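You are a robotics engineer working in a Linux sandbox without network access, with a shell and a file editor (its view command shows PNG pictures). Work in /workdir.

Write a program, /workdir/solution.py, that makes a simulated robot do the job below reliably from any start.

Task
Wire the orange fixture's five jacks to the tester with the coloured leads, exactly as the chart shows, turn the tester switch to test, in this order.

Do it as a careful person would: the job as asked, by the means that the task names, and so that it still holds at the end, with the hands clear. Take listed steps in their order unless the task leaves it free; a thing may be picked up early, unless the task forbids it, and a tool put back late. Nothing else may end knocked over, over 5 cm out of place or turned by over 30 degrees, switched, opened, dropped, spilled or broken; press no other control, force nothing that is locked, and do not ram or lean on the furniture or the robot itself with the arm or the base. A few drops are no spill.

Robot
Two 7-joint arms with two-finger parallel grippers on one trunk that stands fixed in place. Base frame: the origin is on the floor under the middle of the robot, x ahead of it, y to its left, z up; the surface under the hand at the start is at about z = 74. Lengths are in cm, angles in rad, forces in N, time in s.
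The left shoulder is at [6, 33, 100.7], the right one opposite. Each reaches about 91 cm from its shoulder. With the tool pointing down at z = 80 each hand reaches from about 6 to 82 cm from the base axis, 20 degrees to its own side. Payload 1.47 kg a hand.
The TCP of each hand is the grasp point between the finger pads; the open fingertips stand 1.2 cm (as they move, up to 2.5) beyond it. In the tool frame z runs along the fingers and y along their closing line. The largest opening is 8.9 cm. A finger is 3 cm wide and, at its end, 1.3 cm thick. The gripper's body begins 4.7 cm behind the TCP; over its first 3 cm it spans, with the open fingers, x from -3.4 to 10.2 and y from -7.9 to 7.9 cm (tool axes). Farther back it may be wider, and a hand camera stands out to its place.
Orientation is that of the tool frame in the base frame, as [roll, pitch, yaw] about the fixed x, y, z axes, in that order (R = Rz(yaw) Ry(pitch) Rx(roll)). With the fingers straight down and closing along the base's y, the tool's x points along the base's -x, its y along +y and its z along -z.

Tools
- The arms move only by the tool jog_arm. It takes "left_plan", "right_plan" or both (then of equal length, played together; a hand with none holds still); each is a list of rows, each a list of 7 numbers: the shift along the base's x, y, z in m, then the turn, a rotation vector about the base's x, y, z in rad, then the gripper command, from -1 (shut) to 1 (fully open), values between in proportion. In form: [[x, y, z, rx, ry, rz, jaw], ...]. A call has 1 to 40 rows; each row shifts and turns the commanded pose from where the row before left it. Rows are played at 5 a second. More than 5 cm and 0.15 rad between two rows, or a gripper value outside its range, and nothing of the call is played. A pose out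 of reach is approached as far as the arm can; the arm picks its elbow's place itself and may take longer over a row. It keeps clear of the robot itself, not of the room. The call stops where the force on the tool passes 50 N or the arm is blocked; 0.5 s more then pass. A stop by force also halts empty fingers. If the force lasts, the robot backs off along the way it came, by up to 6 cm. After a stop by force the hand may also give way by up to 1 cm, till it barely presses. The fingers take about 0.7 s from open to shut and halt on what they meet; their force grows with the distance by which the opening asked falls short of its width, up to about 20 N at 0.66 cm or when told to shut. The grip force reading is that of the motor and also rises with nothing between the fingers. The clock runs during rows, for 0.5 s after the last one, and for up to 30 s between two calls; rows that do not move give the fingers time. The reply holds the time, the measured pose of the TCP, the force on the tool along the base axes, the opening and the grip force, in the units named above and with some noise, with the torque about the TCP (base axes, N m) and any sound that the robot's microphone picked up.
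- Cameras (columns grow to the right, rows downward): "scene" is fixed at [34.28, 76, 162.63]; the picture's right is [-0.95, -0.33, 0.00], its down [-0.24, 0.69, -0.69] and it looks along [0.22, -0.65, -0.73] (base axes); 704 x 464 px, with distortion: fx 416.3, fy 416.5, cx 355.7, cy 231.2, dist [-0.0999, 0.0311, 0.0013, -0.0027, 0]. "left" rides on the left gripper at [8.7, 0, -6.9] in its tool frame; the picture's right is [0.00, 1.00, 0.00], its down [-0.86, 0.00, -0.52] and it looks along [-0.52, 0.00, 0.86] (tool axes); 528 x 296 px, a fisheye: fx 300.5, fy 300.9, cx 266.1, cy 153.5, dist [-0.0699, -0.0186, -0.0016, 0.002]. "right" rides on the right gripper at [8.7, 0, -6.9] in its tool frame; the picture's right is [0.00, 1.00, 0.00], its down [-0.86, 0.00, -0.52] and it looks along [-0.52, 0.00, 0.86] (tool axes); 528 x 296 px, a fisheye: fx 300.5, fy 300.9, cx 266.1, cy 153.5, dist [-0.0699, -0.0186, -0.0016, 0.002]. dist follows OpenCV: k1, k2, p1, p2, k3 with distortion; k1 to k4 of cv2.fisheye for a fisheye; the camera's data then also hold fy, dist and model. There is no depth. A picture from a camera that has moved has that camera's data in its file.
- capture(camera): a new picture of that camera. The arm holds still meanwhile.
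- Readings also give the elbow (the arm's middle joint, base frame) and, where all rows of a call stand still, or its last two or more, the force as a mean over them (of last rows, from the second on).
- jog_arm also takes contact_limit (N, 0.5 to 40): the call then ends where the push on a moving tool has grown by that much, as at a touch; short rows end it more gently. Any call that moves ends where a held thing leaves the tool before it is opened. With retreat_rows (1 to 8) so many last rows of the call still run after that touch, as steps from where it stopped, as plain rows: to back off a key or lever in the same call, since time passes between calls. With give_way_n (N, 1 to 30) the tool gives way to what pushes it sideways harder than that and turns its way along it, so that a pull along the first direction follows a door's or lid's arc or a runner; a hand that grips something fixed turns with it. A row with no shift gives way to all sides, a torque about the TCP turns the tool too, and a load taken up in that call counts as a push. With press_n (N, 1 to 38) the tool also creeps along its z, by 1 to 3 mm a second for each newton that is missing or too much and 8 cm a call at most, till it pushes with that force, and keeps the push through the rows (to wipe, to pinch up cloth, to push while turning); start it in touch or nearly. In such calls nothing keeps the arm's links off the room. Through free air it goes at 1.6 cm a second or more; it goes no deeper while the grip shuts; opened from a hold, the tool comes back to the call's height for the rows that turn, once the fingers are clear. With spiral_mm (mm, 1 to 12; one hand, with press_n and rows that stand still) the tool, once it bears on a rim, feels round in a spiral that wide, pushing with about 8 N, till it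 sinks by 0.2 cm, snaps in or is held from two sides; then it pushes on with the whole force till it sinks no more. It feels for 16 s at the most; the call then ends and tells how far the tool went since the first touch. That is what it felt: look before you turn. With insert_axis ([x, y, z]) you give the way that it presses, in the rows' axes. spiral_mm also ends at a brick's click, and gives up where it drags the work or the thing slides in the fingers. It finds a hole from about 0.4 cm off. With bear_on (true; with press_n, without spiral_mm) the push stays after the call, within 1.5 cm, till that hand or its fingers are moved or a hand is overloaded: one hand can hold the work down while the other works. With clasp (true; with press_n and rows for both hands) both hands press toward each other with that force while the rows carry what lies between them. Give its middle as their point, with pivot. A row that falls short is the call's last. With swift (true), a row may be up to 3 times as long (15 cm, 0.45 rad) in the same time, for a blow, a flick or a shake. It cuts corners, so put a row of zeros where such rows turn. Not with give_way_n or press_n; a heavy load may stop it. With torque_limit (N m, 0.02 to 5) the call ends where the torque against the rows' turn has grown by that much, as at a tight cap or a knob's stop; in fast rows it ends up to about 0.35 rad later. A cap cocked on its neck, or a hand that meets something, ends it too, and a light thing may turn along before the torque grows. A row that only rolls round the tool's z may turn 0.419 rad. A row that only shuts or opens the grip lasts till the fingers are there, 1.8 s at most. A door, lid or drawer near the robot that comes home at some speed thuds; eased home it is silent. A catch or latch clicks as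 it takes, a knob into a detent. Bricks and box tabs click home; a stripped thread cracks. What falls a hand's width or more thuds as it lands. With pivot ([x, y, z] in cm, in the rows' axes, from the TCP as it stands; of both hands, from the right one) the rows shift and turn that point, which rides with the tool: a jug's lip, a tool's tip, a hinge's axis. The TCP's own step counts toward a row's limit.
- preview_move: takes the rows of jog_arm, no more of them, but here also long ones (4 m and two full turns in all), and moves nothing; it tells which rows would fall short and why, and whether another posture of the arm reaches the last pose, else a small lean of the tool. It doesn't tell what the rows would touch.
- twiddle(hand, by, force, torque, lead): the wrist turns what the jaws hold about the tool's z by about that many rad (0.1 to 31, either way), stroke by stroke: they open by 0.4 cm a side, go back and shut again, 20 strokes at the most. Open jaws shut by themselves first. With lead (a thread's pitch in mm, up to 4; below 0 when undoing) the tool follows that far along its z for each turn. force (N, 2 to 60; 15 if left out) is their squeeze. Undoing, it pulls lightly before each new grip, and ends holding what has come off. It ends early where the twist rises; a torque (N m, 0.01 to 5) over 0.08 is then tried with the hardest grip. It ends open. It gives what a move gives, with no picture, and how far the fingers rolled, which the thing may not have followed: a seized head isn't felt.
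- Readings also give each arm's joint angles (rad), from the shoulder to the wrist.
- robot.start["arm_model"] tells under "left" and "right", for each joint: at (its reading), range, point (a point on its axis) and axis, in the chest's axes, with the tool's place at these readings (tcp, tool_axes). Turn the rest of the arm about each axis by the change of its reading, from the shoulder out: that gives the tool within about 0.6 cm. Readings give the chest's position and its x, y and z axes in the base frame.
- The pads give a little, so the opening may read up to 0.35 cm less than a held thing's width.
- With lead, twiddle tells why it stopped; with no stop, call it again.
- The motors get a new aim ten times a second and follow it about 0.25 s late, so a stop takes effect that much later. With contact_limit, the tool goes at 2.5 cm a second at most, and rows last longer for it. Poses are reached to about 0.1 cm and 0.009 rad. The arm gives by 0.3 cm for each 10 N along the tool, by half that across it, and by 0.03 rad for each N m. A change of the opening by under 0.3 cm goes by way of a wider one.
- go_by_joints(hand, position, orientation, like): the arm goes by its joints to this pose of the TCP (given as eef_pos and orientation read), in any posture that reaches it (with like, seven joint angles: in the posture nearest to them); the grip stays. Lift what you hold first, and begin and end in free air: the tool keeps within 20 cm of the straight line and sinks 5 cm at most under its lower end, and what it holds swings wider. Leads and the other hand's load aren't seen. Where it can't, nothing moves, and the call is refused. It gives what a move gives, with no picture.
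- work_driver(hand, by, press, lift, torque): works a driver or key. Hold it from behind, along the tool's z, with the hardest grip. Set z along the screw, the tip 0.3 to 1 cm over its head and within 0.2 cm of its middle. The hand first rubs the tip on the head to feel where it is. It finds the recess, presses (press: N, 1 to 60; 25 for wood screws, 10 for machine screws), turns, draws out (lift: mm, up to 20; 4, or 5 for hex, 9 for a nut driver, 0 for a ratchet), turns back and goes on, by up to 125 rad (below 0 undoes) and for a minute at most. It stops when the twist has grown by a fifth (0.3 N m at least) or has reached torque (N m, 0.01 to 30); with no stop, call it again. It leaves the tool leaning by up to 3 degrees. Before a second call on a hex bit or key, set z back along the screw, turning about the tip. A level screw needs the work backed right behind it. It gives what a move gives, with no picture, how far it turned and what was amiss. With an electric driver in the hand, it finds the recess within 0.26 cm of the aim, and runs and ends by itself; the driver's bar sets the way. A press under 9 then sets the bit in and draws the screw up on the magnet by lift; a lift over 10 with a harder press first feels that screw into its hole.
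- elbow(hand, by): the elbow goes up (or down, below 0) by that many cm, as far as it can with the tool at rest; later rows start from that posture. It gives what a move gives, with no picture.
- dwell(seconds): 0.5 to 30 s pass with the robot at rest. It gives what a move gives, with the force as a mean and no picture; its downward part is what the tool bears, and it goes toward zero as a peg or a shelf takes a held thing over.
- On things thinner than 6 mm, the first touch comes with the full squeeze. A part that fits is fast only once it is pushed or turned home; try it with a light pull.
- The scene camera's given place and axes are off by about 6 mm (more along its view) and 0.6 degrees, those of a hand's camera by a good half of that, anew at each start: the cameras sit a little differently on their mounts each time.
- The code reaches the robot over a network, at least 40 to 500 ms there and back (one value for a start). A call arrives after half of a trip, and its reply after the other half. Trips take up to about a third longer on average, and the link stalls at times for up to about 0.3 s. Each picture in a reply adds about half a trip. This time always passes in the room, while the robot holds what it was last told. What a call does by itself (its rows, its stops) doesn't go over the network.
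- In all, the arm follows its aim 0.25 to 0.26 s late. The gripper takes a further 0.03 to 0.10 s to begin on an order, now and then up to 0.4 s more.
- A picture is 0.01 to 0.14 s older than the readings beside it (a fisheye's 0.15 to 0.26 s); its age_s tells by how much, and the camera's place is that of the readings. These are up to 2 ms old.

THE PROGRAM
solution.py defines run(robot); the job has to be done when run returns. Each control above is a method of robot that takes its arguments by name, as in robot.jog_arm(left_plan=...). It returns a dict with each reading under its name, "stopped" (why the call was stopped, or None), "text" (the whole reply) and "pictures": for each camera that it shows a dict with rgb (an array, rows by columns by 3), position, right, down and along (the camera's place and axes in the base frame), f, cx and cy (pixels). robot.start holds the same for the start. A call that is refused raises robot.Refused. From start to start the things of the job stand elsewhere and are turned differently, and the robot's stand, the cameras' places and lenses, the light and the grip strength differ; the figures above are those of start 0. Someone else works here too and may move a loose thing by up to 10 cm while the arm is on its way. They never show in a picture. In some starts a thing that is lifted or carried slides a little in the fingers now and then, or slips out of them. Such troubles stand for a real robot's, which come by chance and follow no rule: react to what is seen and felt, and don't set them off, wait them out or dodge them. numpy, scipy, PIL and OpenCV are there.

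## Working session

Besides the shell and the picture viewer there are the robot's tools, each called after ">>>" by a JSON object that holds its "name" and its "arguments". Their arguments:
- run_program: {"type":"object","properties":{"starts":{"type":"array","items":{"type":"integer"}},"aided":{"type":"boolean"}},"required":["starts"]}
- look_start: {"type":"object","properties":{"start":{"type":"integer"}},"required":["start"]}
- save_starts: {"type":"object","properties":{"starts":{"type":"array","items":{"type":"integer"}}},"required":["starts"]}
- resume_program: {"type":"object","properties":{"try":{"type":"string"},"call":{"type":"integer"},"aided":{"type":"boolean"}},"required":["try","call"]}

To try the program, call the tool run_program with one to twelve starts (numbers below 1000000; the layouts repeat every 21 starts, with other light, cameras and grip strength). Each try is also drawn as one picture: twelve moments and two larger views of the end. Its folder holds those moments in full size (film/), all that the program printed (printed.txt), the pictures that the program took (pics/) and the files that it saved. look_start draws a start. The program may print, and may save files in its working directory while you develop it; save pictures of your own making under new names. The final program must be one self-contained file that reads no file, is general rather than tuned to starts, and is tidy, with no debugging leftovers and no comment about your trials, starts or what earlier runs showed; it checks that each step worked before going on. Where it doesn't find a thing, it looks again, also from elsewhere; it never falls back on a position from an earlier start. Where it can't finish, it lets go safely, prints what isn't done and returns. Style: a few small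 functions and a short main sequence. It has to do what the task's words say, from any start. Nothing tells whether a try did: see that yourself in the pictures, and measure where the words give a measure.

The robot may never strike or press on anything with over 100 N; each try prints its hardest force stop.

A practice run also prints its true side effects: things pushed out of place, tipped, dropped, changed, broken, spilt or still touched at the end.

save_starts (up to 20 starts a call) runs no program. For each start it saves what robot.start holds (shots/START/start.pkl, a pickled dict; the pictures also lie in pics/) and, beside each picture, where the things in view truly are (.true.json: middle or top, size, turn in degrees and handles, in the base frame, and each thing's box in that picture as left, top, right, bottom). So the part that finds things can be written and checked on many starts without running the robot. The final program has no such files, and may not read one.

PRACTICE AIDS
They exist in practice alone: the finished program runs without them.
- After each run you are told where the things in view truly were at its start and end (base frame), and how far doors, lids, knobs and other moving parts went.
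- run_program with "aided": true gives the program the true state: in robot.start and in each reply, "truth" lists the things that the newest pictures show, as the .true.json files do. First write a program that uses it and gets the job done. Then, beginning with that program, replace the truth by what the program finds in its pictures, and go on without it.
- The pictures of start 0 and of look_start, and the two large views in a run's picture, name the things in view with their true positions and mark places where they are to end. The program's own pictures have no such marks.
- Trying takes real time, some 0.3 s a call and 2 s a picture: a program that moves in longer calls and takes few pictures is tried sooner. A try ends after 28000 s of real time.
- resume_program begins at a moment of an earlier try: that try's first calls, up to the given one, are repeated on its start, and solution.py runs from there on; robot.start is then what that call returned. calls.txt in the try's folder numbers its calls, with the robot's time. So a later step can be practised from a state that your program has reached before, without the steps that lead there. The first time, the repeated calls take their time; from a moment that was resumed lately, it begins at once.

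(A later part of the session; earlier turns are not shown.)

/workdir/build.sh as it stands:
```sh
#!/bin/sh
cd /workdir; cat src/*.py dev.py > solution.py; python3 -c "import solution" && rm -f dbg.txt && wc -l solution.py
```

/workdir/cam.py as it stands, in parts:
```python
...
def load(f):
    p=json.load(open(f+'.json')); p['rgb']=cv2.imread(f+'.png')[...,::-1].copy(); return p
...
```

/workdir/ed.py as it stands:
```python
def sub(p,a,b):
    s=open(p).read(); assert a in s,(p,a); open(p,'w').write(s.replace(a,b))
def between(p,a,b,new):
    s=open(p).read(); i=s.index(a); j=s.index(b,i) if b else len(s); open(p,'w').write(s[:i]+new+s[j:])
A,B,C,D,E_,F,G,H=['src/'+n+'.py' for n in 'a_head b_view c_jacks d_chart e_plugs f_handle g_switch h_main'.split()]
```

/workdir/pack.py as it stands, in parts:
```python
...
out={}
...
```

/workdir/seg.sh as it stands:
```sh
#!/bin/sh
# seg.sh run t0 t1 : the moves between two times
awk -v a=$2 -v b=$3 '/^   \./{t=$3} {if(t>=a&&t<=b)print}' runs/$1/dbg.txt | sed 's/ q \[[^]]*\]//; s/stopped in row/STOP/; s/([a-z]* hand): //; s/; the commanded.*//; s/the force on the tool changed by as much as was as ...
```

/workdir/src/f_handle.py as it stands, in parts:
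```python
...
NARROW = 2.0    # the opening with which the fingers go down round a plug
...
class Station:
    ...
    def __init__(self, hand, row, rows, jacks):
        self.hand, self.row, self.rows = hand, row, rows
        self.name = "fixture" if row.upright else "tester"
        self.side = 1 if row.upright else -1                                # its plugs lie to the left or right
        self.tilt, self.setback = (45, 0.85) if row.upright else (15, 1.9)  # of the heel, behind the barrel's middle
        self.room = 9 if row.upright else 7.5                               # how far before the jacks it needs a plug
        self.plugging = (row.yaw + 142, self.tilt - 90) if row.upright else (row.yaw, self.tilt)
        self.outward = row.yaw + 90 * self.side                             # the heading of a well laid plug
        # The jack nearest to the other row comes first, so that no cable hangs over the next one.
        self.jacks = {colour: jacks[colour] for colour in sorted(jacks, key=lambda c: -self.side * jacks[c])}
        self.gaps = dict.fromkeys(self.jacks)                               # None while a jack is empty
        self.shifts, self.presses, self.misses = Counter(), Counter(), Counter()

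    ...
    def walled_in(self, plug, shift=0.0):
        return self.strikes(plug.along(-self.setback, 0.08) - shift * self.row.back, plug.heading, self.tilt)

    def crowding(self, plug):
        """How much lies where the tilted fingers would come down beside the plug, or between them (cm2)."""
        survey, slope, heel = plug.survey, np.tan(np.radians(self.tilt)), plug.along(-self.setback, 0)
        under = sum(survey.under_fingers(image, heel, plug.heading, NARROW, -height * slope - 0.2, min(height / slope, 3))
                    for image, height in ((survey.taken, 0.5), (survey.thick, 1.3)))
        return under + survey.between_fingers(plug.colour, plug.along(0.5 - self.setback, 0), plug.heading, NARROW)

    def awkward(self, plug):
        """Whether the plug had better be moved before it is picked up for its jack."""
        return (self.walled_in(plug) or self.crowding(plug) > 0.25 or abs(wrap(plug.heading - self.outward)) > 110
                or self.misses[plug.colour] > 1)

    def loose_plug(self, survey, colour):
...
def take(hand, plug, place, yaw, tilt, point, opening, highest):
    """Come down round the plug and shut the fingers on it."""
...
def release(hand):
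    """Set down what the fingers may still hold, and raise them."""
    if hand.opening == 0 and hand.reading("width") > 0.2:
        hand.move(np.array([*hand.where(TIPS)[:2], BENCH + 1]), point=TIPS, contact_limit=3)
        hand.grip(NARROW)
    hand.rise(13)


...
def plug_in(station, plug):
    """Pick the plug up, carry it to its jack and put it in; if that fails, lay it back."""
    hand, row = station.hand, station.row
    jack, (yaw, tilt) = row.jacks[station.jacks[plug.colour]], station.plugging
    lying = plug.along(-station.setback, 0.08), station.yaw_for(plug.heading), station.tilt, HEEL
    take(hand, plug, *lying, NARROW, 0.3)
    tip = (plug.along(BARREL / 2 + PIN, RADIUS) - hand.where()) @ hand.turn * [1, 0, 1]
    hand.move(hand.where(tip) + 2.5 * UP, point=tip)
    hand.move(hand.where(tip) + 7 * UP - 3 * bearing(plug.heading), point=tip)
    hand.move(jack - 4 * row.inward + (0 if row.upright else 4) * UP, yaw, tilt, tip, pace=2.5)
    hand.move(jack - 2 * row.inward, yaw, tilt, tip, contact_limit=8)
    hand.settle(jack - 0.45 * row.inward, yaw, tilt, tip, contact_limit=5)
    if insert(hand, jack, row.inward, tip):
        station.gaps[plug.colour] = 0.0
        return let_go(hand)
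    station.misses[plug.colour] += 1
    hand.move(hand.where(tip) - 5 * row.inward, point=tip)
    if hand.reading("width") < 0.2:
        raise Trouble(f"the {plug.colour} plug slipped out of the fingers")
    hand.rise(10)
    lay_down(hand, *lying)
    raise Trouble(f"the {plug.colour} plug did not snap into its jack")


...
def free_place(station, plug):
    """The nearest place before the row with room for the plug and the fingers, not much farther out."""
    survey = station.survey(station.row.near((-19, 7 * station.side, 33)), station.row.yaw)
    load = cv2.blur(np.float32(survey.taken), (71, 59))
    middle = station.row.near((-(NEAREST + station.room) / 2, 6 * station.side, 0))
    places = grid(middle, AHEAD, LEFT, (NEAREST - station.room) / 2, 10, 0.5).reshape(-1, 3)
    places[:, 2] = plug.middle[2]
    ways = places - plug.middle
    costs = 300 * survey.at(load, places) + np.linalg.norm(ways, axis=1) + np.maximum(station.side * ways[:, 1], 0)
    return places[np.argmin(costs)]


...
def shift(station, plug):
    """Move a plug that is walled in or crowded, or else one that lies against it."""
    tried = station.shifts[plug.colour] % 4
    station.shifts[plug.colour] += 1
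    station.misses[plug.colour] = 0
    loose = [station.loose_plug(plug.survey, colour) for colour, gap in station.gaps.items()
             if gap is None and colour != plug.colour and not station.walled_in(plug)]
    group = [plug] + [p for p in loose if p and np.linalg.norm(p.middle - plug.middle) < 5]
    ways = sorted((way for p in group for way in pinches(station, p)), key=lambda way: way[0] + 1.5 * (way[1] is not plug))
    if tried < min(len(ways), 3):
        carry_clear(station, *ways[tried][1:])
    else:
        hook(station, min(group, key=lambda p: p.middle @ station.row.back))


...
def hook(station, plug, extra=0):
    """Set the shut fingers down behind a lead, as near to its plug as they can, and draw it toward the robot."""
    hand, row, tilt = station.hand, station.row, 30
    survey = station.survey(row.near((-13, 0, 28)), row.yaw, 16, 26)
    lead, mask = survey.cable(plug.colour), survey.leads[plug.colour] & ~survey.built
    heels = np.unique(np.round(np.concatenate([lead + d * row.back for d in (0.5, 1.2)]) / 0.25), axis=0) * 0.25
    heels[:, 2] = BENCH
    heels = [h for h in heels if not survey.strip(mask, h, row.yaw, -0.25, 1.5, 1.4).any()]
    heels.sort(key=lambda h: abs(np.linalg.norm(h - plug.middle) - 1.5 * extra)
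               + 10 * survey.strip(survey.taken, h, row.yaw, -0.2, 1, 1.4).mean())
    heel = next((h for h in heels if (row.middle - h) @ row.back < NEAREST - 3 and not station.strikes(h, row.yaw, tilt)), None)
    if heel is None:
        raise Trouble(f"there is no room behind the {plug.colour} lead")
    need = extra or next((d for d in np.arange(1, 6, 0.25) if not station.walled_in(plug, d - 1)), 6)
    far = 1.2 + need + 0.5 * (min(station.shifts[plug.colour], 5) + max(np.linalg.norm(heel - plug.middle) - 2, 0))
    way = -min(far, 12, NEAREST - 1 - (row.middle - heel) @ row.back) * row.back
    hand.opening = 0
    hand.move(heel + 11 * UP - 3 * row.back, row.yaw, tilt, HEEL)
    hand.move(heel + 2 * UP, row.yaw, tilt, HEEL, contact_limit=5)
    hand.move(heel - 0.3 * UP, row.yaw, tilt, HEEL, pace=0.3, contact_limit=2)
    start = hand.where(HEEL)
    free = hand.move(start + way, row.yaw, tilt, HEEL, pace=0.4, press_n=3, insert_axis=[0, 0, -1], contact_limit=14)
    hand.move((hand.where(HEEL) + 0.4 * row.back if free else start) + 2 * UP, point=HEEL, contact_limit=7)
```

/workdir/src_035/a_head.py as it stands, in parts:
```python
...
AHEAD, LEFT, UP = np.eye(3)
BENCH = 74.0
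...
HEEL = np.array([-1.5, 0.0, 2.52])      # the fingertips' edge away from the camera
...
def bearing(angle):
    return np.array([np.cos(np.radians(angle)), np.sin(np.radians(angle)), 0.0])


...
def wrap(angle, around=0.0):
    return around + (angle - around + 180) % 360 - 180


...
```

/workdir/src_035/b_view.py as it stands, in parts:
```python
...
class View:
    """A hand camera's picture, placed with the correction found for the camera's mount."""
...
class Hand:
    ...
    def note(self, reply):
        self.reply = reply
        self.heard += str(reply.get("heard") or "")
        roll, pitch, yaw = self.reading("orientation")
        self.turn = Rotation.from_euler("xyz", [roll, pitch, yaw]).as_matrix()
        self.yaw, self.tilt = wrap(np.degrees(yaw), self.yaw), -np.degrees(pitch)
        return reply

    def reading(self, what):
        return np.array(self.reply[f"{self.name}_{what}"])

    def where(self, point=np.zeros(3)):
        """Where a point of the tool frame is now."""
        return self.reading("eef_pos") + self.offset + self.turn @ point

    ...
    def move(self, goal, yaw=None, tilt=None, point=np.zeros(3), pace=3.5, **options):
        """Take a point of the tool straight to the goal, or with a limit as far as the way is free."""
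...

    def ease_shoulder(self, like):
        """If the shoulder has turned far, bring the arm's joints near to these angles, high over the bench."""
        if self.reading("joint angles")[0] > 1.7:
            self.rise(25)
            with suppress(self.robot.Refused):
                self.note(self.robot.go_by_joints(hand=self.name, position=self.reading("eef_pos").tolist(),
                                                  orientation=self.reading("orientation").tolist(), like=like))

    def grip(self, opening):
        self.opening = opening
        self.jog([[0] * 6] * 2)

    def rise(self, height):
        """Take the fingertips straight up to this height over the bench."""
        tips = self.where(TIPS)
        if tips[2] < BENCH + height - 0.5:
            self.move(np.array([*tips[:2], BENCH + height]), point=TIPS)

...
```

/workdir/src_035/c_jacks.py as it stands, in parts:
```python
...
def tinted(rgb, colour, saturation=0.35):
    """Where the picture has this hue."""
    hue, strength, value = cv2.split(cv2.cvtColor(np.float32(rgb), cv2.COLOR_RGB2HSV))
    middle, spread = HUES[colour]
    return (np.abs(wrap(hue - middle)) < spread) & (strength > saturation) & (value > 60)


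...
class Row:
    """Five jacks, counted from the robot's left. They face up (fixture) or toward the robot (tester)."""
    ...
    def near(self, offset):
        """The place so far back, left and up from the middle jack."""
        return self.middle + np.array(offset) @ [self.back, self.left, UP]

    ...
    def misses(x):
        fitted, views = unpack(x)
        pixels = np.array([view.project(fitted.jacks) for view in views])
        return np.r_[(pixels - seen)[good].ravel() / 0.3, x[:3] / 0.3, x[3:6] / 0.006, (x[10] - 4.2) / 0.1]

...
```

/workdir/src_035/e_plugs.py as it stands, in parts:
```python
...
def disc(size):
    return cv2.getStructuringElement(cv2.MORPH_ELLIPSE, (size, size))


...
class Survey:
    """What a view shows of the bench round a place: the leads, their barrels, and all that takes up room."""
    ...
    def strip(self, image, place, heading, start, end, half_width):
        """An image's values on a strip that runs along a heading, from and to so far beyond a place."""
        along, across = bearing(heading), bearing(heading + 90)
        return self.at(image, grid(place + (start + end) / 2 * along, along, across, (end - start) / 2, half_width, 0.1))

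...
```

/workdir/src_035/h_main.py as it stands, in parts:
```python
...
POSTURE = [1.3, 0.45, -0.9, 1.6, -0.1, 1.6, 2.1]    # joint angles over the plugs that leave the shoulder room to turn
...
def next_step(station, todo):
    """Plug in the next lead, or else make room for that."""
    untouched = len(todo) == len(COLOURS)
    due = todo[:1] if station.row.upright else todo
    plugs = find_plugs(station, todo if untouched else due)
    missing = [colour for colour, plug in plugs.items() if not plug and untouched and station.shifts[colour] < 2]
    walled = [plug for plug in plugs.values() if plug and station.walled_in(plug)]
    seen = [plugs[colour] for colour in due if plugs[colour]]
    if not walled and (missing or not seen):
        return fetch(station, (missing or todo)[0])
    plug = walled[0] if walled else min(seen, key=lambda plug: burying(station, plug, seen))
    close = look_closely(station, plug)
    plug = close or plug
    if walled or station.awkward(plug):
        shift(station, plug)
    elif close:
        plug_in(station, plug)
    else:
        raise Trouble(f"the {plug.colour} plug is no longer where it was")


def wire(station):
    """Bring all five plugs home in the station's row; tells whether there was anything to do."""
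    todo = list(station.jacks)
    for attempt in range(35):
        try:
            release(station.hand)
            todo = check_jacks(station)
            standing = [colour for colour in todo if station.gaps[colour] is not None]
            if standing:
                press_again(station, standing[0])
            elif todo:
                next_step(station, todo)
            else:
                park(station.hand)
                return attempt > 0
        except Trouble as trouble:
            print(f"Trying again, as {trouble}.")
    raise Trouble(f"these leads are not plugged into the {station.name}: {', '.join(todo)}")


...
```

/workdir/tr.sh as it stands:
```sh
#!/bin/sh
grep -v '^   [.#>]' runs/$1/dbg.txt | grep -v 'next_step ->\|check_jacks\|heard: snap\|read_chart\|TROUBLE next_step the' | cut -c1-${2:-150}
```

```bash
cd /workdir; python3 - <<'E'
from ed import *
sub(F,'''        return (self.walled_in(plug) or self.crowding(plug) > 0.25 or abs(wrap(plug.heading - self.outward)) > 110
                or self.misses[plug.colour] > 1)
''','''        toward_robot = self.side * wrap(plug.heading - self.outward)
        askew = not -110 < toward_robot < (60 if self.shifts[plug.colour] < 2 else 110)
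        return askew or self.walled_in(plug) or self.crowding(plug) > 0.25 or self.tries[plug.colour] > 1
''')
sub(F,"self.shifts, self.presses, self.misses =","self.shifts, self.presses, self.tries =")
sub(F,"    station.misses[plug.colour] += 1\n","")
sub(F,"    take(hand, plug, *lying, NARROW, 0.3)\n","    station.tries[plug.colour] += 1\n    take(hand, plug, *lying, NARROW, 0.3)\n")
sub(F,"station.misses[plug.colour] = 0","station.tries[plug.colour] = 0")
sub(F,'''    """The nearest place before the row with room for the plug and the fingers, not much farther out."""''',
'''    """The nearest place before the row with room for the plug and the fingers; farther out if the plug lies askew."""''')
sub(F,'''    ways = places - plug.middle
''','''    ways = places - plug.middle - 12 * bearing(station.outward) * (abs(wrap(plug.heading - station.outward)) > 60)
''')
sub(F,'''    hand.move((hand.where(HEEL) + 0.4 * row.back if free else start) + 2 * UP, point=HEEL, contact_limit=7)
''','''    if free:
        hand.move(hand.where(HEEL) + 0.4 * row.back + 2 * UP, point=HEEL, contact_limit=7)
    if not free or np.linalg.norm(hand.reading("wrist_force")) > 3:
        hand.move(start + 2 * UP, point=HEEL, contact_limit=7)
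''')
sub(F,'''and draw it toward the robot."""
''','''and draw it toward the robot.

    If they meet something or draw a cable taut, they go back the way they came before they rise.
    """
''')
sub(H,'''    walled = [plug for plug in plugs.values() if plug and station.walled_in(plug)]
''','''    walled = [plug for colour, plug in plugs.items()
              if plug and station.walled_in(plug, -0.6 * (untouched and not station.shifts[colour]))]
''')
E
cat res.py; grep -n "walled_in" src/*.py; awk '$2>=722 && $2<=727' runs/035_start125/calls.txt | head; head -3 runs/035_start125/calls.txt
```

```text
"""res.py RUN TIME [STEPS]: builds solution.py to resume that run at the last check of the jacks before TIME; prints the call."""
import sys,re,os
from lab import *
run,t=sys.argv[1],float(sys.argv[2]); steps=int(sys.argv[3]) if len(sys.argv)>3 else 99
L=log('runs/'+run); lines=open(f'runs/{run}/dbg.txt').read().split('\n')
t0,name=[(float(l.split()[0]),l.split()[2]) for l in lines if ' check_jacks ' in l and not l.startswith(' ') and float(l.split()[0])<=t][-1]
gaps={}; tg=t0-0.01
for l in lines:
    if ' check_jacks ' in l and not l.startswith(' ') and float(l.split()[0])<=tg: gaps[l.split()[2]]={k:eval(v) for k,v in re.findall(r'(\w+):(\S+)',l)}
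call=[int(l.split()[0]) for l in open(f'runs/{run}/calls.txt') if l[0].isdigit() and float(l.split()[1])<=t0+0.06][-1]
yaw={}
for l in lines:
    m=re.match(r'   \. (\w) ([\d.]+) \[.*?\] y(-?\d+)',l)
    if m and float(m[2])<=t0: yaw[m[1]]=int(m[3])
ms=[l for r in sorted(glob.glob('runs/*_'+run.split('_')[1])) if glob.glob(r+'/dbg.txt') for l in open(r+'/dbg.txt') if '# mount' in l][-2:]
if ms:
    mounts={l.split()[2]:eval(l[l.index('['):l.index(']')+1]) for l in ms}; rows=[eval(l[l.index('('):]) for l in ms]
else:
    mounts={h:[l['mount'].tolist() for l in L if l.get('hand')==h][-1] for h in('left','right')}
    rows=[(l['upright'],l['middle'].tolist(),float(l['yaw']),float(l['pitch'])) for l in L if l['tag']=='row']
open('solution.py','a').write('' if not ms else '')
os.system('./build.sh')
open('solution.py','a').write(f'''
def find_stations(left,right):
    left.yaw,right.yaw=wrap(left.yaw,{yaw['l']}),wrap(right.yaw,{yaw['r']}); left.mount,right.mount=np.array({mounts['left']}),np.array({mounts['right']})
    fixture,tester=[Row(*r) for r in {rows}]
    for r,h in((fixture,left),(tester,right)): dbg('   # mount',h.name,h.mount.tolist(),(r.upright,r.middle.tolist(),float(r.yaw),float(r.pitch)))
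    for r in(fixture,tester): LOG.append(dict(tag='row',upright=r.upright,middle=r.middle,yaw=r.yaw,pitch=r.pitch))
    chart=dict(red=(0,1),yellow=(1,3),green=(2,0),blue=(3,4),white=(4,2))
    S=[Station(hand,row,[fixture,tester],{{c:e[end] for c,e in chart.items()}}) for hand,row,end in((right,tester,1),(left,fixture,0))]
    for s in S: s.gaps.update({gaps}.get(s.name,dict.fromkeys(COLOURS,0.) if s.name=='tester' else {{}}))
    if {name=='fixture'}: wire(S[1])
    return S
_next=next_step; COUNT=[0]
def next_step(s,todo):
    COUNT[0]+=1
    if COUNT[0]>{steps}: find_plugs(s,todo); raise StopIteration
    _next(s,todo)
''')
print('call',call,'at',t0,name)
src/f_handle.py:39:    def walled_in(self, plug, shift=0.0):
src/f_handle.py:53:        return askew or self.walled_in(plug) or self.crowding(plug) > 0.25 or self.tries[plug.colour] > 1
src/f_handle.py:184:        place = place + (height - RADIUS) * UP - 0.2 * station.row.back * station.walled_in(plug)
src/f_handle.py:206:             if gap is None and colour != plug.colour and not station.walled_in(plug)]
src/f_handle.py:245:    need = extra or next((d for d in np.arange(1, 6, 0.25) if not station.walled_in(plug, d - 1)), 6)
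src/h_main.py:109:              if plug and station.walled_in(plug, -0.6 * (untouched and not station.shifts[colour]))]
395 722.9 s jog_arm
396 724.1 s dwell
397 724.3 s capture
398 726.9 s jog_arm
1 1.7 s jog_arm
2 3.0 s dwell
3 3.2 s capture
```

```bash
cd /workdir; python3 res.py 035_start125 724
```

```text
1045 solution.py
call 388 at 712.8 fixture
```

>>> {"name": "resume_program", "arguments": {"try": "035_start125", "call": 388}}

```text
start 125: the program ran to its end; ended at 1585 s after 839 calls; force stops 0; side effects: none; picture: runs/036_start125/film.png
truly, at the start (base frame, cm): red test lead middle [50.9, 8.9, 74.3]; red plug middle [51.6, 34.5, 74.6], turned 2.0 degrees; red plug middle [51.7, -16.8, 74.6], turned 178.0 degrees; yellow test lead middle [44.9, 11.4, 74.2]; yellow plug middle [44.2, 37.3, 74.6], turned -178.0 degrees; yellow plug middle [45.7, -14.5, 74.6], turned -10.0 degrees; green test lead middle [60.5, 2.8, 74.2]; green plug middle [60.4, 28.7, 74.6], turned 0.0 degrees; green plug middle [60.6, -23.1, 74.6], turned -179.0 degrees; blue test lead middle [54.0, 16.3, 74.4]; blue plug middle [55.6, 41.4, 74.6], turned 12.0 degrees; blue plug middle [50.7, -8.6, 74.6], turned -172.0 degrees; white test lead middle [50.3, 8.4, 74.6]; white plug middle [46.1, 33.6, 74.6], turned 14.0 degrees; white plug middle [55.4, -16.6, 74.6], turned -168.0 degrees; tester switch middle [72.8, -7.0, 83.7], turned to 0.0 degrees (shut 0.0, open 90.0)
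truly, at the end (base frame, cm): red test lead middle [50.7, 10.3, 75.3]; red plug middle [48.2, 33.3, 74.6], turned 179.0 degrees; red plug middle [66.4, -2.8, 77.8], turned -90.0 degrees; yellow test lead middle [50.5, 5.7, 75.1]; yellow plug middle [44.7, 30.1, 74.6], turned 5.0 degrees; yellow plug middle [66.4, -11.2, 77.8], turned -91.0 degrees; green test lead middle [53.0, 7.1, 74.9]; green plug middle [56.3, 23.9, 74.6], turned 116.0 degrees; green plug middle [66.4, 1.4, 77.8], turned 88.0 degrees; blue test lead middle [51.9, 2.6, 75.2]; blue plug middle [51.0, 26.2, 74.6], turned -35.0 degrees; blue plug middle [66.4, -15.3, 77.8], turned 92.0 degrees; white test lead middle [51.3, 9.0, 75.3]; white plug middle [54.0, 30.9, 74.6], turned 135.0 degrees; white plug middle [66.4, -7.0, 77.8], turned -89.0 degrees; tester switch middle [72.8, -7.0, 83.7], turned to 0.0 degrees (shut 0.0, open 90.0)
truly, parts that move: tester switch turns from 0 (shut) to 90 (open) degrees: 0 at the start, 0 to 0 on the way, 0 at the end
Trying again, as the fingers did not get down beside the white plug.
Trying again, as the fingers did not get down beside the white plug.
Trying again, as the fingers did not get down beside the white plug.
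Trying again, as the fingers did not get down beside the white plug.
Trying again, as the fingers did not get down beside the white plug.
Trying again, as the fingers did not get down beside the white plug.
Trying again, as the fingers did not get down beside the white plug.
Trying again, as the fingers did not get down beside the white plug.
Trying again, as the fingers did not get down beside the white plug.
Trying again, as the fingers did not get down beside the white plug.
Trying again, as the fingers did not get down beside the white plug.
Trying again, as the fingers did not get down beside the white plug.
Trying again, as the fingers did not get down beside the white plug.
Trying again, as the fingers did not get down beside the white plug.
Trying again, as the fingers did not get down beside the white plug.
Trying again, as the fingers did not get down beside the white plug.
Trying again, as the fingers did not get down beside the white plug.
Trying again, as the fingers did not get down beside the white plug.
Trying again, as the fingers did not get down beside the white plug.
Trying again, as the fingers did not get down beside the white plug.
Trying again, as the fingers did not get down beside the white plug.
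Trying again, as the fingers did not get down beside the white plug.
Trying again, as the fingers did not get down beside the white plug.
Trying again, as the fingers did not get down beside the white plug.
Trying again, as the fingers did not get down beside the white plug.
Trying again, as the fingers did not get down beside the white plug.
Trying again, as the fingers did not get down beside the white plug.
Trying again, as the fingers did not get down beside the white plug.
Trying again, as the fingers did not get down beside the white plug.
Trying again, as the fingers did not get down beside the white plug.
Trying again, as the fingers did not get down beside the white plug.
Trying again, as the fingers did not get down beside the white plug.
Trying again, as the fingers did not get down beside the white plug.
Not done: the wiring and the switch, as these leads are not plugged into the fixture: white, blue, green, yellow, red.
```

```bash
cd /workdir; ./tr.sh 036_start125 | head -30; ./seg.sh 036_start125 712 775 200 | grep -v "#" | head -50
```

```text
   ! left hand out of reach, approached as far as the arm can: row 14 (row 14: joint 2, 3, 5 at its end (1 is at the shoulder); short by 0.4 cm and 0.
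   ! left hand out of reach, approached as far as the arm can: row 1 (row 1: joint 2, 3, 5 at its end (1 is at the shoulder); short by 2.0 cm and 0.08
   ! left hand out of reach, approached as far as the arm can: row 1 (row 1: joint 2, 3, 5 at its end (1 is at the shoulder); short by 1.1 cm and 0.07
   ! left hand out of reach, approached as far as the arm can: row 3 (row 3: the arm would meet the robot's body; short by 1.9 cm and 0.087 rad)
763.8 find_plugs -> white@[53.9, 30.7],45 blue@[50.9, 26.0],55 green@[56.1, 23.8],25 yellow@[44.7, 30.0],94 red@[48.3, 33.1],88
   ! left hand out of reach, approached as far as the arm can: row 1 (row 1: the arm would meet the robot's body; short by 1.4 cm and 0.105 rad)
769.8 PLUG_IN fixture white@[53.9, 30.7],45 crowd 0.00
   ! left hand out of reach, approached as far as the arm can: row 1 (row 1: the arm would meet the robot's body; short by 1.1 cm and 0.105 rad)
   ! left hand out of reach, approached as far as the arm can: row 1 (row 1: joint 2, 5 at its end (1 is at the shoulder); short by 1.0 cm and 0.052 r
   ! left hand out of reach, approached as far as the arm can: row 1 (row 1: joint 2, 5 at its end (1 is at the shoulder); short by 0.4 cm and 0.017 r
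   ! left hand out of reach, approached as far as the arm can: row 1 (row 1: joint 2, 5 at its end (1 is at the shoulder); short by 0.4 cm and 0.017 r
   ! left hand out of reach, approached as far as the arm can: row 1 (row 1: joint 2, 5 at its end (1 is at the shoulder); short by 0.5 cm and 0.017 r
   ! left hand out of reach, approached as far as the arm can: row 1 (row 1: joint 2, 5 at its end (1 is at the shoulder); short by 0.4 cm and 0.017 r
   ! left hand out of reach, approached as far as the arm can: row 1 (row 1: joint 2, 5 at its end (1 is at the shoulder); short by 0.4 cm and 0.017 r
   ! left hand out of reach, approached as far as the arm can: row 1 (row 1: joint 2, 5 at its end (1 is at the shoulder); short by 0.4 cm and 0.017 r
   ! left hand out of reach, approached as far as the arm can: row 1 (row 1: joint 2, 5 at its end (1 is at the shoulder); short by 0.4 cm and 0.017 r
   ! left hand out of reach, approached as far as the arm can: row 1 (row 1: joint 2, 5 at its end (1 is at the shoulder); short by 0.4 cm and 0.017 r
   ! left hand out of reach, approached as far as the arm can: row 1 (row 1: joint 2, 5 at its end (1 is at the shoulder); short by 0.5 cm and 0.017 r
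   ! left hand out of reach, approached as far as the arm can: row 1 (row 1: joint 2, 5 at its end (1 is at the shoulder); short by 0.4 cm and 0.017 r
   ! left hand out of reach, approached as far as the arm can: row 1 (row 1: joint 2, 5 at its end (1 is at the shoulder); short by 0.4 cm and 0.017 r
   ! left hand out of reach, approached as far as the arm can: row 1 (row 1: joint 2, 5 at its end (1 is at the shoulder); short by 0.4 cm and 0.017 r
784.2 TROUBLE plug_in the fingers did not get down beside the white plug
   ! left hand out of reach, approached as far as the arm can: row 3 (row 3: joint 2, 5 at its end (1 is at the shoulder); short by 0.6 cm and 0.105 r
   ! left hand out of reach, approached as far as the arm can: row 1 (row 1: the arm would meet the robot's body; short by 1.1 cm and 0.052 rad)
786.9 find_plugs -> white@[53.9, 30.7],45 blue@[50.9, 25.9],55 green@[56.2, 23.7],26 yellow@[44.8, 29.9],97 red@[48.3, 33.1],90
   ! left hand out of reach, approached as far as the arm can: row 1 (row 1: the arm would meet the robot's body; short by 1.2 cm and 0.122 rad)
792.5 PLUG_IN fixture white@[54.0, 30.7],45 crowd 0.00
   ! left hand out of reach, approached as far as the arm can: row 1 (row 1: the arm would meet the robot's body; short by 1.1 cm and 0.122 rad)
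   ! left hand out of reach, approached as far as the arm can: row 1 (row 1: joint 2, 5 at its end (1 is at the shoulder); short by 1.4 cm and 0.105 r
   ! left hand out of reach, approached as far as the arm can: row 1 (row 1: joint 2, 5 at its end (1 is at the shoulder); short by 0.4 cm and 0.017 r
   . l 752.7 [78.06 39.78 94.26] y-340 t23 F [-1.5 -0.9  0.3] w 2.63 
   . r 752.7 [ 39.94 -35.46 102.88] y360 t2 F [ 0.6 -1.   0.1] w 8.89 
   . l 756.3 [63.98 26.17 93.94] y105 t7 F [ 0.1 -0.1  0.6] w 8.89 
   ! left hand out of reach, approached as far as the arm can: row 14 (row 14: joint 2, 3, 5 at its end (1 is at the shoulder); short by 0.4 cm and 0.07 rad)
   . l 757.4 [63.17 26.41 94.15] y111 t6 F [ 0.2 -0.1  0.3] w 8.89 
   . l 758.6 [63.16 26.41 94.15] y111 t6 F [ 0.5  0.1 -0.4] w 8.89 
   . l 760.0 [63.16 26.41 94.15] y111 t6 F [ 0.5  0.7 -0.5] w 8.89 
   ! left hand out of reach, approached as far as the arm can: row 1 (row 1: joint 2, 3, 5 at its end (1 is at the shoulder); short by 2.0 cm and 0.087 rad)
   . l 761.2 [63.16 26.41 94.15] y111 t6 F [-0.6  0.2  0.5] w 8.89 
   . l 762.5 [63.13 26.5  94.25] y112 t6 F [-0.5  0.8  0.2] w 8.89 
   ! left hand out of reach, approached as far as the arm can: row 1 (row 1: joint 2, 3, 5 at its end (1 is at the shoulder); short by 1.1 cm and 0.07 rad)
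   . l 763.8 [63.13 26.5  94.25] y112 t6 F [ 0.3  0.1 -0.4] w 8.89 
752.7 check_jacks fixture white:None blue:None green:None yellow:None red:None
   . l 765.4 [59.25 27.66 96.72] y104 t15 F [ 0.5 -0.1 -1.1] w 8.89 
   ! left hand out of reach, approached as far as the arm can: row 3 (row 3: the arm would meet the robot's body; short by 1.9 cm and 0.087 rad)
   . l 766.7 [59.26 27.64 96.71] y104 t15 F [-0.2  0.3  0. ] w 8.89 
763.8 find_plugs -> white@[53.9, 30.7],45 blue@[50.9, 26.0],55 green@[56.1, 23.8],25 yellow@[44.7, 30.0],94 red@[48.3, 33.1],88
   . l 768.6 [59.15 27.6  96.58] y104 t15 F [-0.1  0.8  1. ] w 8.89 
   ! left hand out of reach, approached as far as the arm can: row 1 (row 1: the arm would meet the robot's body; short by 1.4 cm and 0.105 rad)
   . l 769.8 [59.15 27.6  96.6 ] y104 t15 F [-0.5  0.1 -0.3] w 8.89 
769.8 PLUG_IN fixture white@[53.9, 30.7],45 crowd 0.00
   . l 771.9 [59.15 27.59 96.57] y103 t15 F [-0.6 -0.5  0.4] w 2.05 
   ! left hand out of reach, approached as far as the arm can: row 1 (row 1: the arm would meet the robot's body; short by 1.1 cm and 0.105 rad)
   . l 772.9 [58.95 27.69 95.84] y101 t17 F [-0.5 -0.5 -0.1] w 2.05 
   ! left hand out of reach, approached as far as the arm can: row 1 (row 1: joint 2, 5 at its end (1 is at the shoulder); short by 1.0 cm and 0.052 rad)
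   . l 773.8 [58.96 27.68 95.84] y100 t17 F [ 0.1  1.2 -0.2] w 2.05 
   ! left hand out of reach, approached as far as the arm can: row 1 (row 1: joint 2, 5 at its end (1 is at the shoulder); short by 0.4 cm and 0.017 rad)
   . l 774.8 [58.96 27.68 95.85] y100 t17 F [-0.1  0.2  0.1] w 2.05 
   ! left hand out of reach, approached as far as the arm can: row 1 (row 1: joint 2, 5 at its end (1 is at the shoulder); short by 0.4 cm and 0.017 rad)
```

```bash
cd /workdir; python3 - <<'E'
from ed import *
between(B,"    def ease_shoulder","    def grip",'''    def unwind(self, like, place, yaw, tilt):
        """Take the hand to a pose high over the bench by its joints, which end near to these angles."""
        self.rise(25)
        with suppress(self.robot.Refused):
            self.note(self.robot.go_by_joints(hand=self.name, position=[*map(float, place[:2]), BENCH + 28], like=like,
                                              orientation=np.radians([180, -tilt, wrap(yaw)]).tolist()))
            self.yaw = wrap(self.yaw, yaw)

    def ease_shoulder(self, like):
        if self.reading("joint angles")[0] > 1.7:
            self.unwind(like, self.where(), self.yaw, self.tilt)

''')
sub(H,'''    todo = list(station.jacks)
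    for attempt in range(35):
        try:
            release(station.hand)
''','''    todo, mishap = list(station.jacks), False
    for attempt in range(35):
        try:
            release(station.hand)
            if mishap:
                station.hand.unwind(POSTURE, station.row.near((-14, 8 * station.side, 0)), station.outward, 31)
            mishap = False
''')
sub(H,'''            print(f"Trying again, as {trouble}.")
''','''            print(f"Trying again, as {trouble}.")
            mishap = True
''')
E
python3 res.py 035_start125 724
```

```text
1053 solution.py
call 388 at 712.8 fixture
```

>>> {"name": "resume_program", "arguments": {"try": "035_start125", "call": 388}}

```text
start 125: the program ran to its end; ended at 1218 s after 267 calls; force stops 0; side effects: none; picture: runs/037_start125/film.png
truly, at the start (base frame, cm): red test lead middle [50.9, 8.9, 74.3]; red plug middle [51.6, 34.5, 74.6], turned 2.0 degrees; red plug middle [51.7, -16.8, 74.6], turned 178.0 degrees; yellow test lead middle [44.9, 11.4, 74.2]; yellow plug middle [44.2, 37.3, 74.6], turned -178.0 degrees; yellow plug middle [45.7, -14.5, 74.6], turned -10.0 degrees; green test lead middle [60.5, 2.8, 74.2]; green plug middle [60.4, 28.7, 74.6], turned 0.0 degrees; green plug middle [60.6, -23.1, 74.6], turned -179.0 degrees; blue test lead middle [54.0, 16.3, 74.4]; blue plug middle [55.6, 41.4, 74.6], turned 12.0 degrees; blue plug middle [50.7, -8.6, 74.6], turned -172.0 degrees; white test lead middle [50.3, 8.4, 74.6]; white plug middle [46.1, 33.6, 74.6], turned 14.0 degrees; white plug middle [55.4, -16.6, 74.6], turned -168.0 degrees; tester switch middle [72.8, -7.0, 83.7], turned to 0.0 degrees (shut 0.0, open 90.0)
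truly, at the end (base frame, cm): red test lead middle [61.8, 12.0, 81.3]; red plug middle [67.1, 29.4, 79.4], turned 144.0 degrees; red plug middle [66.4, -2.8, 77.8], turned -90.0 degrees; yellow test lead middle [60.6, 6.9, 80.5]; yellow plug middle [67.1, 25.2, 79.4], turned -27.0 degrees; yellow plug middle [66.4, -11.2, 77.8], turned -91.0 degrees; green test lead middle [59.6, 6.9, 78.5]; green plug middle [67.1, 21.0, 79.4], turned -98.0 degrees; green plug middle [66.4, 1.4, 77.8], turned 87.0 degrees; blue test lead middle [59.2, 0.8, 78.3]; blue plug middle [67.1, 16.8, 79.4], turned -50.0 degrees; blue plug middle [66.4, -15.4, 77.8], turned 92.0 degrees; white test lead middle [59.6, 3.7, 80.0]; white plug middle [67.1, 12.6, 79.4], turned 152.0 degrees; white plug middle [66.4, -7.0, 77.8], turned -89.0 degrees; tester switch middle [72.8, -7.0, 83.7], turned to 90.0 degrees (shut 0.0, open 90.0)
truly, parts that move: tester switch turns from 0 (shut) to 90 (open) degrees: 0 at the start, 0 to 90 on the way, 90 at the end
Trying again, as the fingers did not get down beside the white plug.
The leads are wired as the chart shows, and the switch is at TEST.
```

```bash
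cd /workdir; ./tr.sh 037_start125 | grep -v "out of reach" | head -40; ./tr.sh 037_start125 | grep -c "out of reach"; cat torture.py; grep -n "TROUBLE" -A6 runs/037_start125/dbg.txt | cut -c1-150 | head -20
```

```text
763.7 find_plugs -> white@[53.9, 30.7],45 blue@[50.9, 25.9],55 green@[56.2, 23.7],26 yellow@[44.8, 29.9],96 red@[48.3, 33.1],90
769.8 PLUG_IN fixture white@[53.9, 30.7],44 crowd 0.00
784.4 TROUBLE plug_in the fingers did not get down beside the white plug
796.9 find_plugs -> white@[54.0, 30.7],45 blue@[50.9, 26.0],55 green@[56.2, 23.8],25 yellow@[44.7, 30.0],94 red@[48.3, 33.1],88
805.7 PLUG_IN fixture white@[54.0, 30.8],44 crowd 0.00
840.1 find_plugs -> blue@[50.9, 26.0],58
849.0 SHIFT fixture blue@[51.0, 26.1],55 crowd 0.86
849.0 free_place -> [55.9  29.08 74.6 ]
853.4 pinch blue at 0.0
878.0 find_plugs -> blue@[55.7, 27.7],69
886.9 PLUG_IN fixture blue@[55.7, 27.8],69 crowd 0.11
919.8 find_plugs -> green@[56.3, 23.9],27
928.9 PLUG_IN fixture green@[56.3, 24.0],28 crowd 0.00
969.5 find_plugs -> yellow@[44.7, 29.9],93
978.0 PLUG_IN fixture yellow@[44.7, 30.0],95 crowd 0.00
1014.5 find_plugs -> red@[62.2, 19.9],152
1023.6 SHIFT fixture red@[61.8, 20.4],162 crowd 0.08
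1023.6 free_place -> [57.9  32.08 74.6 ]
1030.3 pinch red at 1.8
1071.4 find_plugs -> red@[58.5, 31.6],111
1079.6 SHIFT fixture red@[58.5, 31.7],111 crowd 0.00
1079.6 free_place -> [54.4  31.58 74.6 ]
1085.4 pinch red at -1.5
1118.6 find_plugs -> red@[51.2, 34.4],112
1127.4 PLUG_IN fixture red@[51.2, 34.4],111 crowd 0.00
1189.0 TURN_SWITCH right row [67.67 -7.07 77.85] -0.01 
1193.5 find_pointer -> (array([72.82, -7.07, 83.65]), np.float64(45.0))
   ! heard: click
1212.5 find_pointer -> (array([72.82, -7.07, 83.65]), np.float64(-45.0))
20

def state(tag,hand,jack,inward,tip):
    o=hand.where(tip)-jack; dbg('   > %s depth %.2f askew %.2f side %.2f tilt %.0f'%(tag,o@inward,o@np.cross(hand.turn[:,1],inward),o@hand.turn[:,1],hand.tilt),hand.heard,'F',hand.reading('wrist_force'))
def insert(hand,jack,inward,tip):
    hand.heard=''; st=lambda t:state(t,hand,jack,inward,tip); ax=inward.tolist()
    for f,mm in MODE:
        if f: hand.jog([[0]*6]*5,press_n=f,spiral_mm=mm,insert_axis=ax); st('spiral %d'%f)
        elif (hand.where(tip)-jack)@inward>0.55:
            hand.grip(1.6); hand.grip(0); st('regrip w %.2f'%hand.reading('width'))
        if 'snap' in hand.heard or (hand.where(tip)-jack)@inward>1.8: break
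    return False
MODE=[]
def wire(station):
    cases=[(m,d,o) for m in MODES for d,o in CASES]
    global plug_in
    real=plug_in
    def plug_in(station,plug):
        mode,d,off=cases.pop(0); MODE[:]=mode
        keep=station.plugging; al=plug.along
        plug.along=lambda dist,h: al(dist,h+(off if dist>2.5 else 0))
        station.plugging=(keep[0],keep[1]-d); dbg('CASE',mode,d,off)
        try: real(station,plug)
        finally: station.plugging=keep
    for k in range(70):
        try:
            release(station.hand); check_jacks(station)
            todo=[c for c,g in station.gaps.items() if g is None]
            if not cases or not todo: break
            next_step(station,todo)
        except Trouble: pass
    raise StopIteration
57:784.4 TROUBLE plug_in the fingers did not get down beside the white plug
58:784.4 TROUBLE next_step the fingers did not get down beside the white plug
59-   . l 785.5 [ 59.04  27.56 101.37] y99 t17 F [-1.1  0.1 -0.4] w 2.04 q [0.1  1.9  2.92 1.56 2.85 2.88 1.62] 
60-   . l 792.5 [ 53.17  29.15 102.04] y90 t31 F [-0.9  0.   0.5] w 2.04 q [ 1.29  0.15 -1.03  1.85 -0.4   1.37  1.94] 
61-   . l 795.6 [58.57 25.14 94.9 ] y150 t-10 F [-0.3 -0.6 -0.6] w 8.86 q [ 1.12  0.21 -1.05  2.    0.34  0.9   2.52] 
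62-   . l 796.9 [58.58 25.1  94.9 ] y150 t-10 F [ 0.3  0.7 -0.2] w 8.86 q [ 1.12  0.21 -1.05  2.    0.33  0.9   2.52] 
63-   # 8 check_jacks
64-792.5 check_jacks fixture white:None blue:None green:None yellow:None red:None
```

```bash
cd /workdir; cat pack.py; cat > t14.py <<'E'
from lab import *
P=pickle.load(open('v/pack.pkl','rb')); out=[]
for run,d in P.items():
    rows=[Row(*r) for r in d['rows']]
    for h in('left','right'):
        l=d[h]['far']; v=View(l['picture'],l['mount']); S=Survey(v,rows,v.position,18,22)
        H,Sa,V=cv2.split(cv2.cvtColor(np.float32(S.rgb),cv2.COLOR_RGB2HSV))
        bench=(~S.built)&(cv2.dilate(np.uint8(S.taken),disc(9))==0)&(S.points[...,0]>45)&(S.points[...,0]<62)&(V>10)
        p=[p for p in S.plugs if p.colour=='blue']; g=[p for p in S.plugs if p.colour=='green']
        f=lambda p,I:np.median(S.strip(I,p[0].middle,p[0].heading,-1,1,0.4)) if p else np.nan
        out.append((np.median(H[bench]),np.percentile(H[bench],99),np.median(Sa[bench]),np.percentile(Sa[bench],99),np.median(V[bench]),f(p,H),f(p,Sa),f(p,V),f(g,H),f(g,Sa),tinted(S.rgb,'blue',.4)[bench].mean()*100))
o=np.array(out); print('benchH H99 S S99 V blueH S V greenH S false%'); print(np.nanmin(o,0)); print(np.nanmedian(o,0)); print(np.nanmax(o,0)); print(np.nanstd(o,0))
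E
timeout 400 python3 t14.py; (timeout 3000 python3 stress.py row,chart,switch,check 2 > v/s1.txt 2>&1; timeout 3000 python3 stress.py fit 3 > v/s2.txt 2>&1) > /dev/null 2>&1 &
```

```text
"""Keeps one sample picture set per logged run for the stress test."""
from lab import *
out={}
for run in sorted(glob.glob('runs/0[23][12467]*')):
    if not glob.glob(run+'/log.pkl') or run[5:8] in('024','031','032'): continue
    L=log(run); rows=[(l['upright'],l['middle'],l['yaw'],l['pitch']) for l in L if l['tag']=='row']
    if len(rows)<2 or '114' in run: continue
    d=dict(rows=rows)
    for h in('left','right'):
        P=[l for l in L if l.get('hand')==h]; g=lambda t:[l for l in P if l['tag']==t]
        d[h]=dict(sight=g('sight_row')[-1],chart=g('look_at_chart')[-1:],measure=g('measure_row')[:5],far=g('find_plugs')[0],close=g('next_step')[:1],check=g('check_jacks')[-1],empty=g('check_jacks')[0],switch=g('look_at_switch')[:1],nm=len(g('measure_row')),ns=len(g('sight_row')),nc=len(g('look_at_chart')))
    out[run[5:]]=d
    o=[]
    for h in('left','right'):
        v=view_of(d[h]['far']); o+=[np.median(v.sample(grid(np.array([*v.position[:2],74.]),AHEAD,LEFT,5,10,0.3)).reshape(-1,3),0).astype(int).tolist(),d[h]['nm'],d[h]['ns']]
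pickle.dump(out,open('v/pack.pkl','wb')); print(len(out))
benchH H99 S S99 V blueH S V greenH S false%
[163.63 183.78   0.1    0.31  77.84 214.76   0.48 181.78 111.66   0.44   0.  ]
[198.9  266.14   0.25   0.43 116.72 221.36   0.63 233.03 124.95   0.5    0.  ]
[209.41 359.7    0.4    0.64 150.73 223.18   0.73 253.   139.42   0.57   0.  ]
[ 7.53 51.81  0.06  0.07 13.69  1.44  0.05 18.01  4.59  0.02  0.  ]
```

```bash
cd /workdir; ./build.sh; t=$(grep "TROUBLE plug_in" runs/035_start127/dbg.txt | cut -d' ' -f1); echo $t; ./seg.sh 035_start127 $(python3 -c "print($t-48)") $(python3 -c "print($t+50)") 170 | grep -v "#" | grep -v "w 8.8"
```

```text
1053 solution.py
697.6
   . l 653.0 [65.02 30.89 86.32] y142 t-45 F [ 0.9 -0.6  0.3] w 1.25 
   . l 654.4 [65.18 30.84 84.48] y142 t-45 F [ 0.4 -1.  -0.1] w 1.25 
   . l 655.8 [65.34 30.99 82.9 ] y142 t-45 F [ 0.4 -0.4 -0.4] w 1.25 
   . l 665.6 [65.57 31.97 80.92] y142 t-47 F [-1.   0.5  1.5] w 1.25 STOP 5 it sank and bears again, or is held from two sides
   . l 682.8 [65.97 31.88 80.44] y143 t-47 F [2.3 0.2 5. ] w 1.25 
   . l 686.4 [66.15 31.75 80.26] y143 t-48 F [-1.4 -1.5 15.4] w 1.25 
   > pushed from 2.01: depth 2.16 askew -0.44 side 1.29 tilt -48 
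   . l 687.4 [65.79 32.06 83.91] y143 t-47 F [ 0.  -0.5 -0.3] w 1.25 
   . l 688.2 [65.89 32.02 85.7 ] y143 t-47 F [-0.1 -0.1 -0.3] w 1.25 
   . l 693.1 [61.68 40.39 81.07] y87 t45 F [ 0.4  0.4 -0.1] w 1.25 
   . l 695.6 [61.7  40.61 77.6 ] y87 t45 F [0.3 2.8 2.7] w 1.25 STOP 8 contact
   . l 696.8 [61.71 40.5  77.61] y87 t45 F [ 0.1 -0.5 -0.2] w 2.0 
   . l 697.6 [61.55 40.25 80.58] y87 t45 F [-0.4 -0.6 -0.2] w 2.0 
697.6 TROUBLE plug_in the red plug did not snap into its jack
697.6 TROUBLE next_step the red plug did not snap into its jack
   . l 698.8 [61.57 40.14 88.56] y87 t45 F [-0.4  0.6 -0.2] w 2.0 
698.8 check_jacks fixture white:0.00 blue:0.10 green:0.00 yellow:0.05 red:None
705.5 find_plugs -> red@[61.6, 42.4],99
713.1 PLUG_IN fixture red@[61.7, 42.3],99 crowd 0.00
   . l 715.1 [62.09 40.74 85.95] y100 t45 F [ 0.   0.5 -0.1] w 1.96 
   . l 719.2 [61.99 40.7  79.1 ] y99 t45 F [-0.5  0.8  0.3] w 1.96 
   . l 720.8 [61.88 40.54 76.91] y99 t45 F [-0.4 -0.4 -0.2] w 1.96 
   . l 722.0 [61.87 40.56 76.95] y99 t45 F [-0.2 -0.7  0.8] w 1.22 
   . l 722.8 [61.71 40.49 79.42] y99 t45 F [-0.9  0.5  0.2] w 1.22 
   . l 724.0 [62.38 37.37 86.23] y99 t45 F [ 0.  -0.2 -0.4] w 1.22 
   . l 727.4 [65.1  31.07 86.73] y143 t-45 F [ 0.1 -0.2  0.1] w 1.22 
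   . l 728.8 [65.26 31.07 84.76] y142 t-45 F [-0.1 -0.3  0.5] w 1.22 
   . l 730.2 [65.1  30.99 83.05] y142 t-45 F [-0.6  0.1  0. ] w 1.22 
   . l 735.0 [65.16 30.98 81.12] y141 t-48 F [ 1.8 -0.9  0.7] w 1.22 STOP 5 it sank and bears again, or is held from two sides
   ! heard: snap
   . l 738.6 [65.29 30.95 81.1 ] y141 t-49 F [-4.3 -0.8 13.4] w 1.22 
   > pushed from 1.39: depth 1.39 askew -0.43 side 0.02 tilt -49 snap
   . l 740.6 [65.28 30.95 81.09] y141 t-49 F [ 0.7  0.4 -1.6] w 2.58 
   . l 741.6 [61.51 34.08 84.19] y141 t-48 F [0.3 0.1 0. ] w 2.65 
   . l 742.6 [61.57 34.06 88.58] y141 t-48 F [ 0.7 -0.8 -0.7] w 2.6 
```

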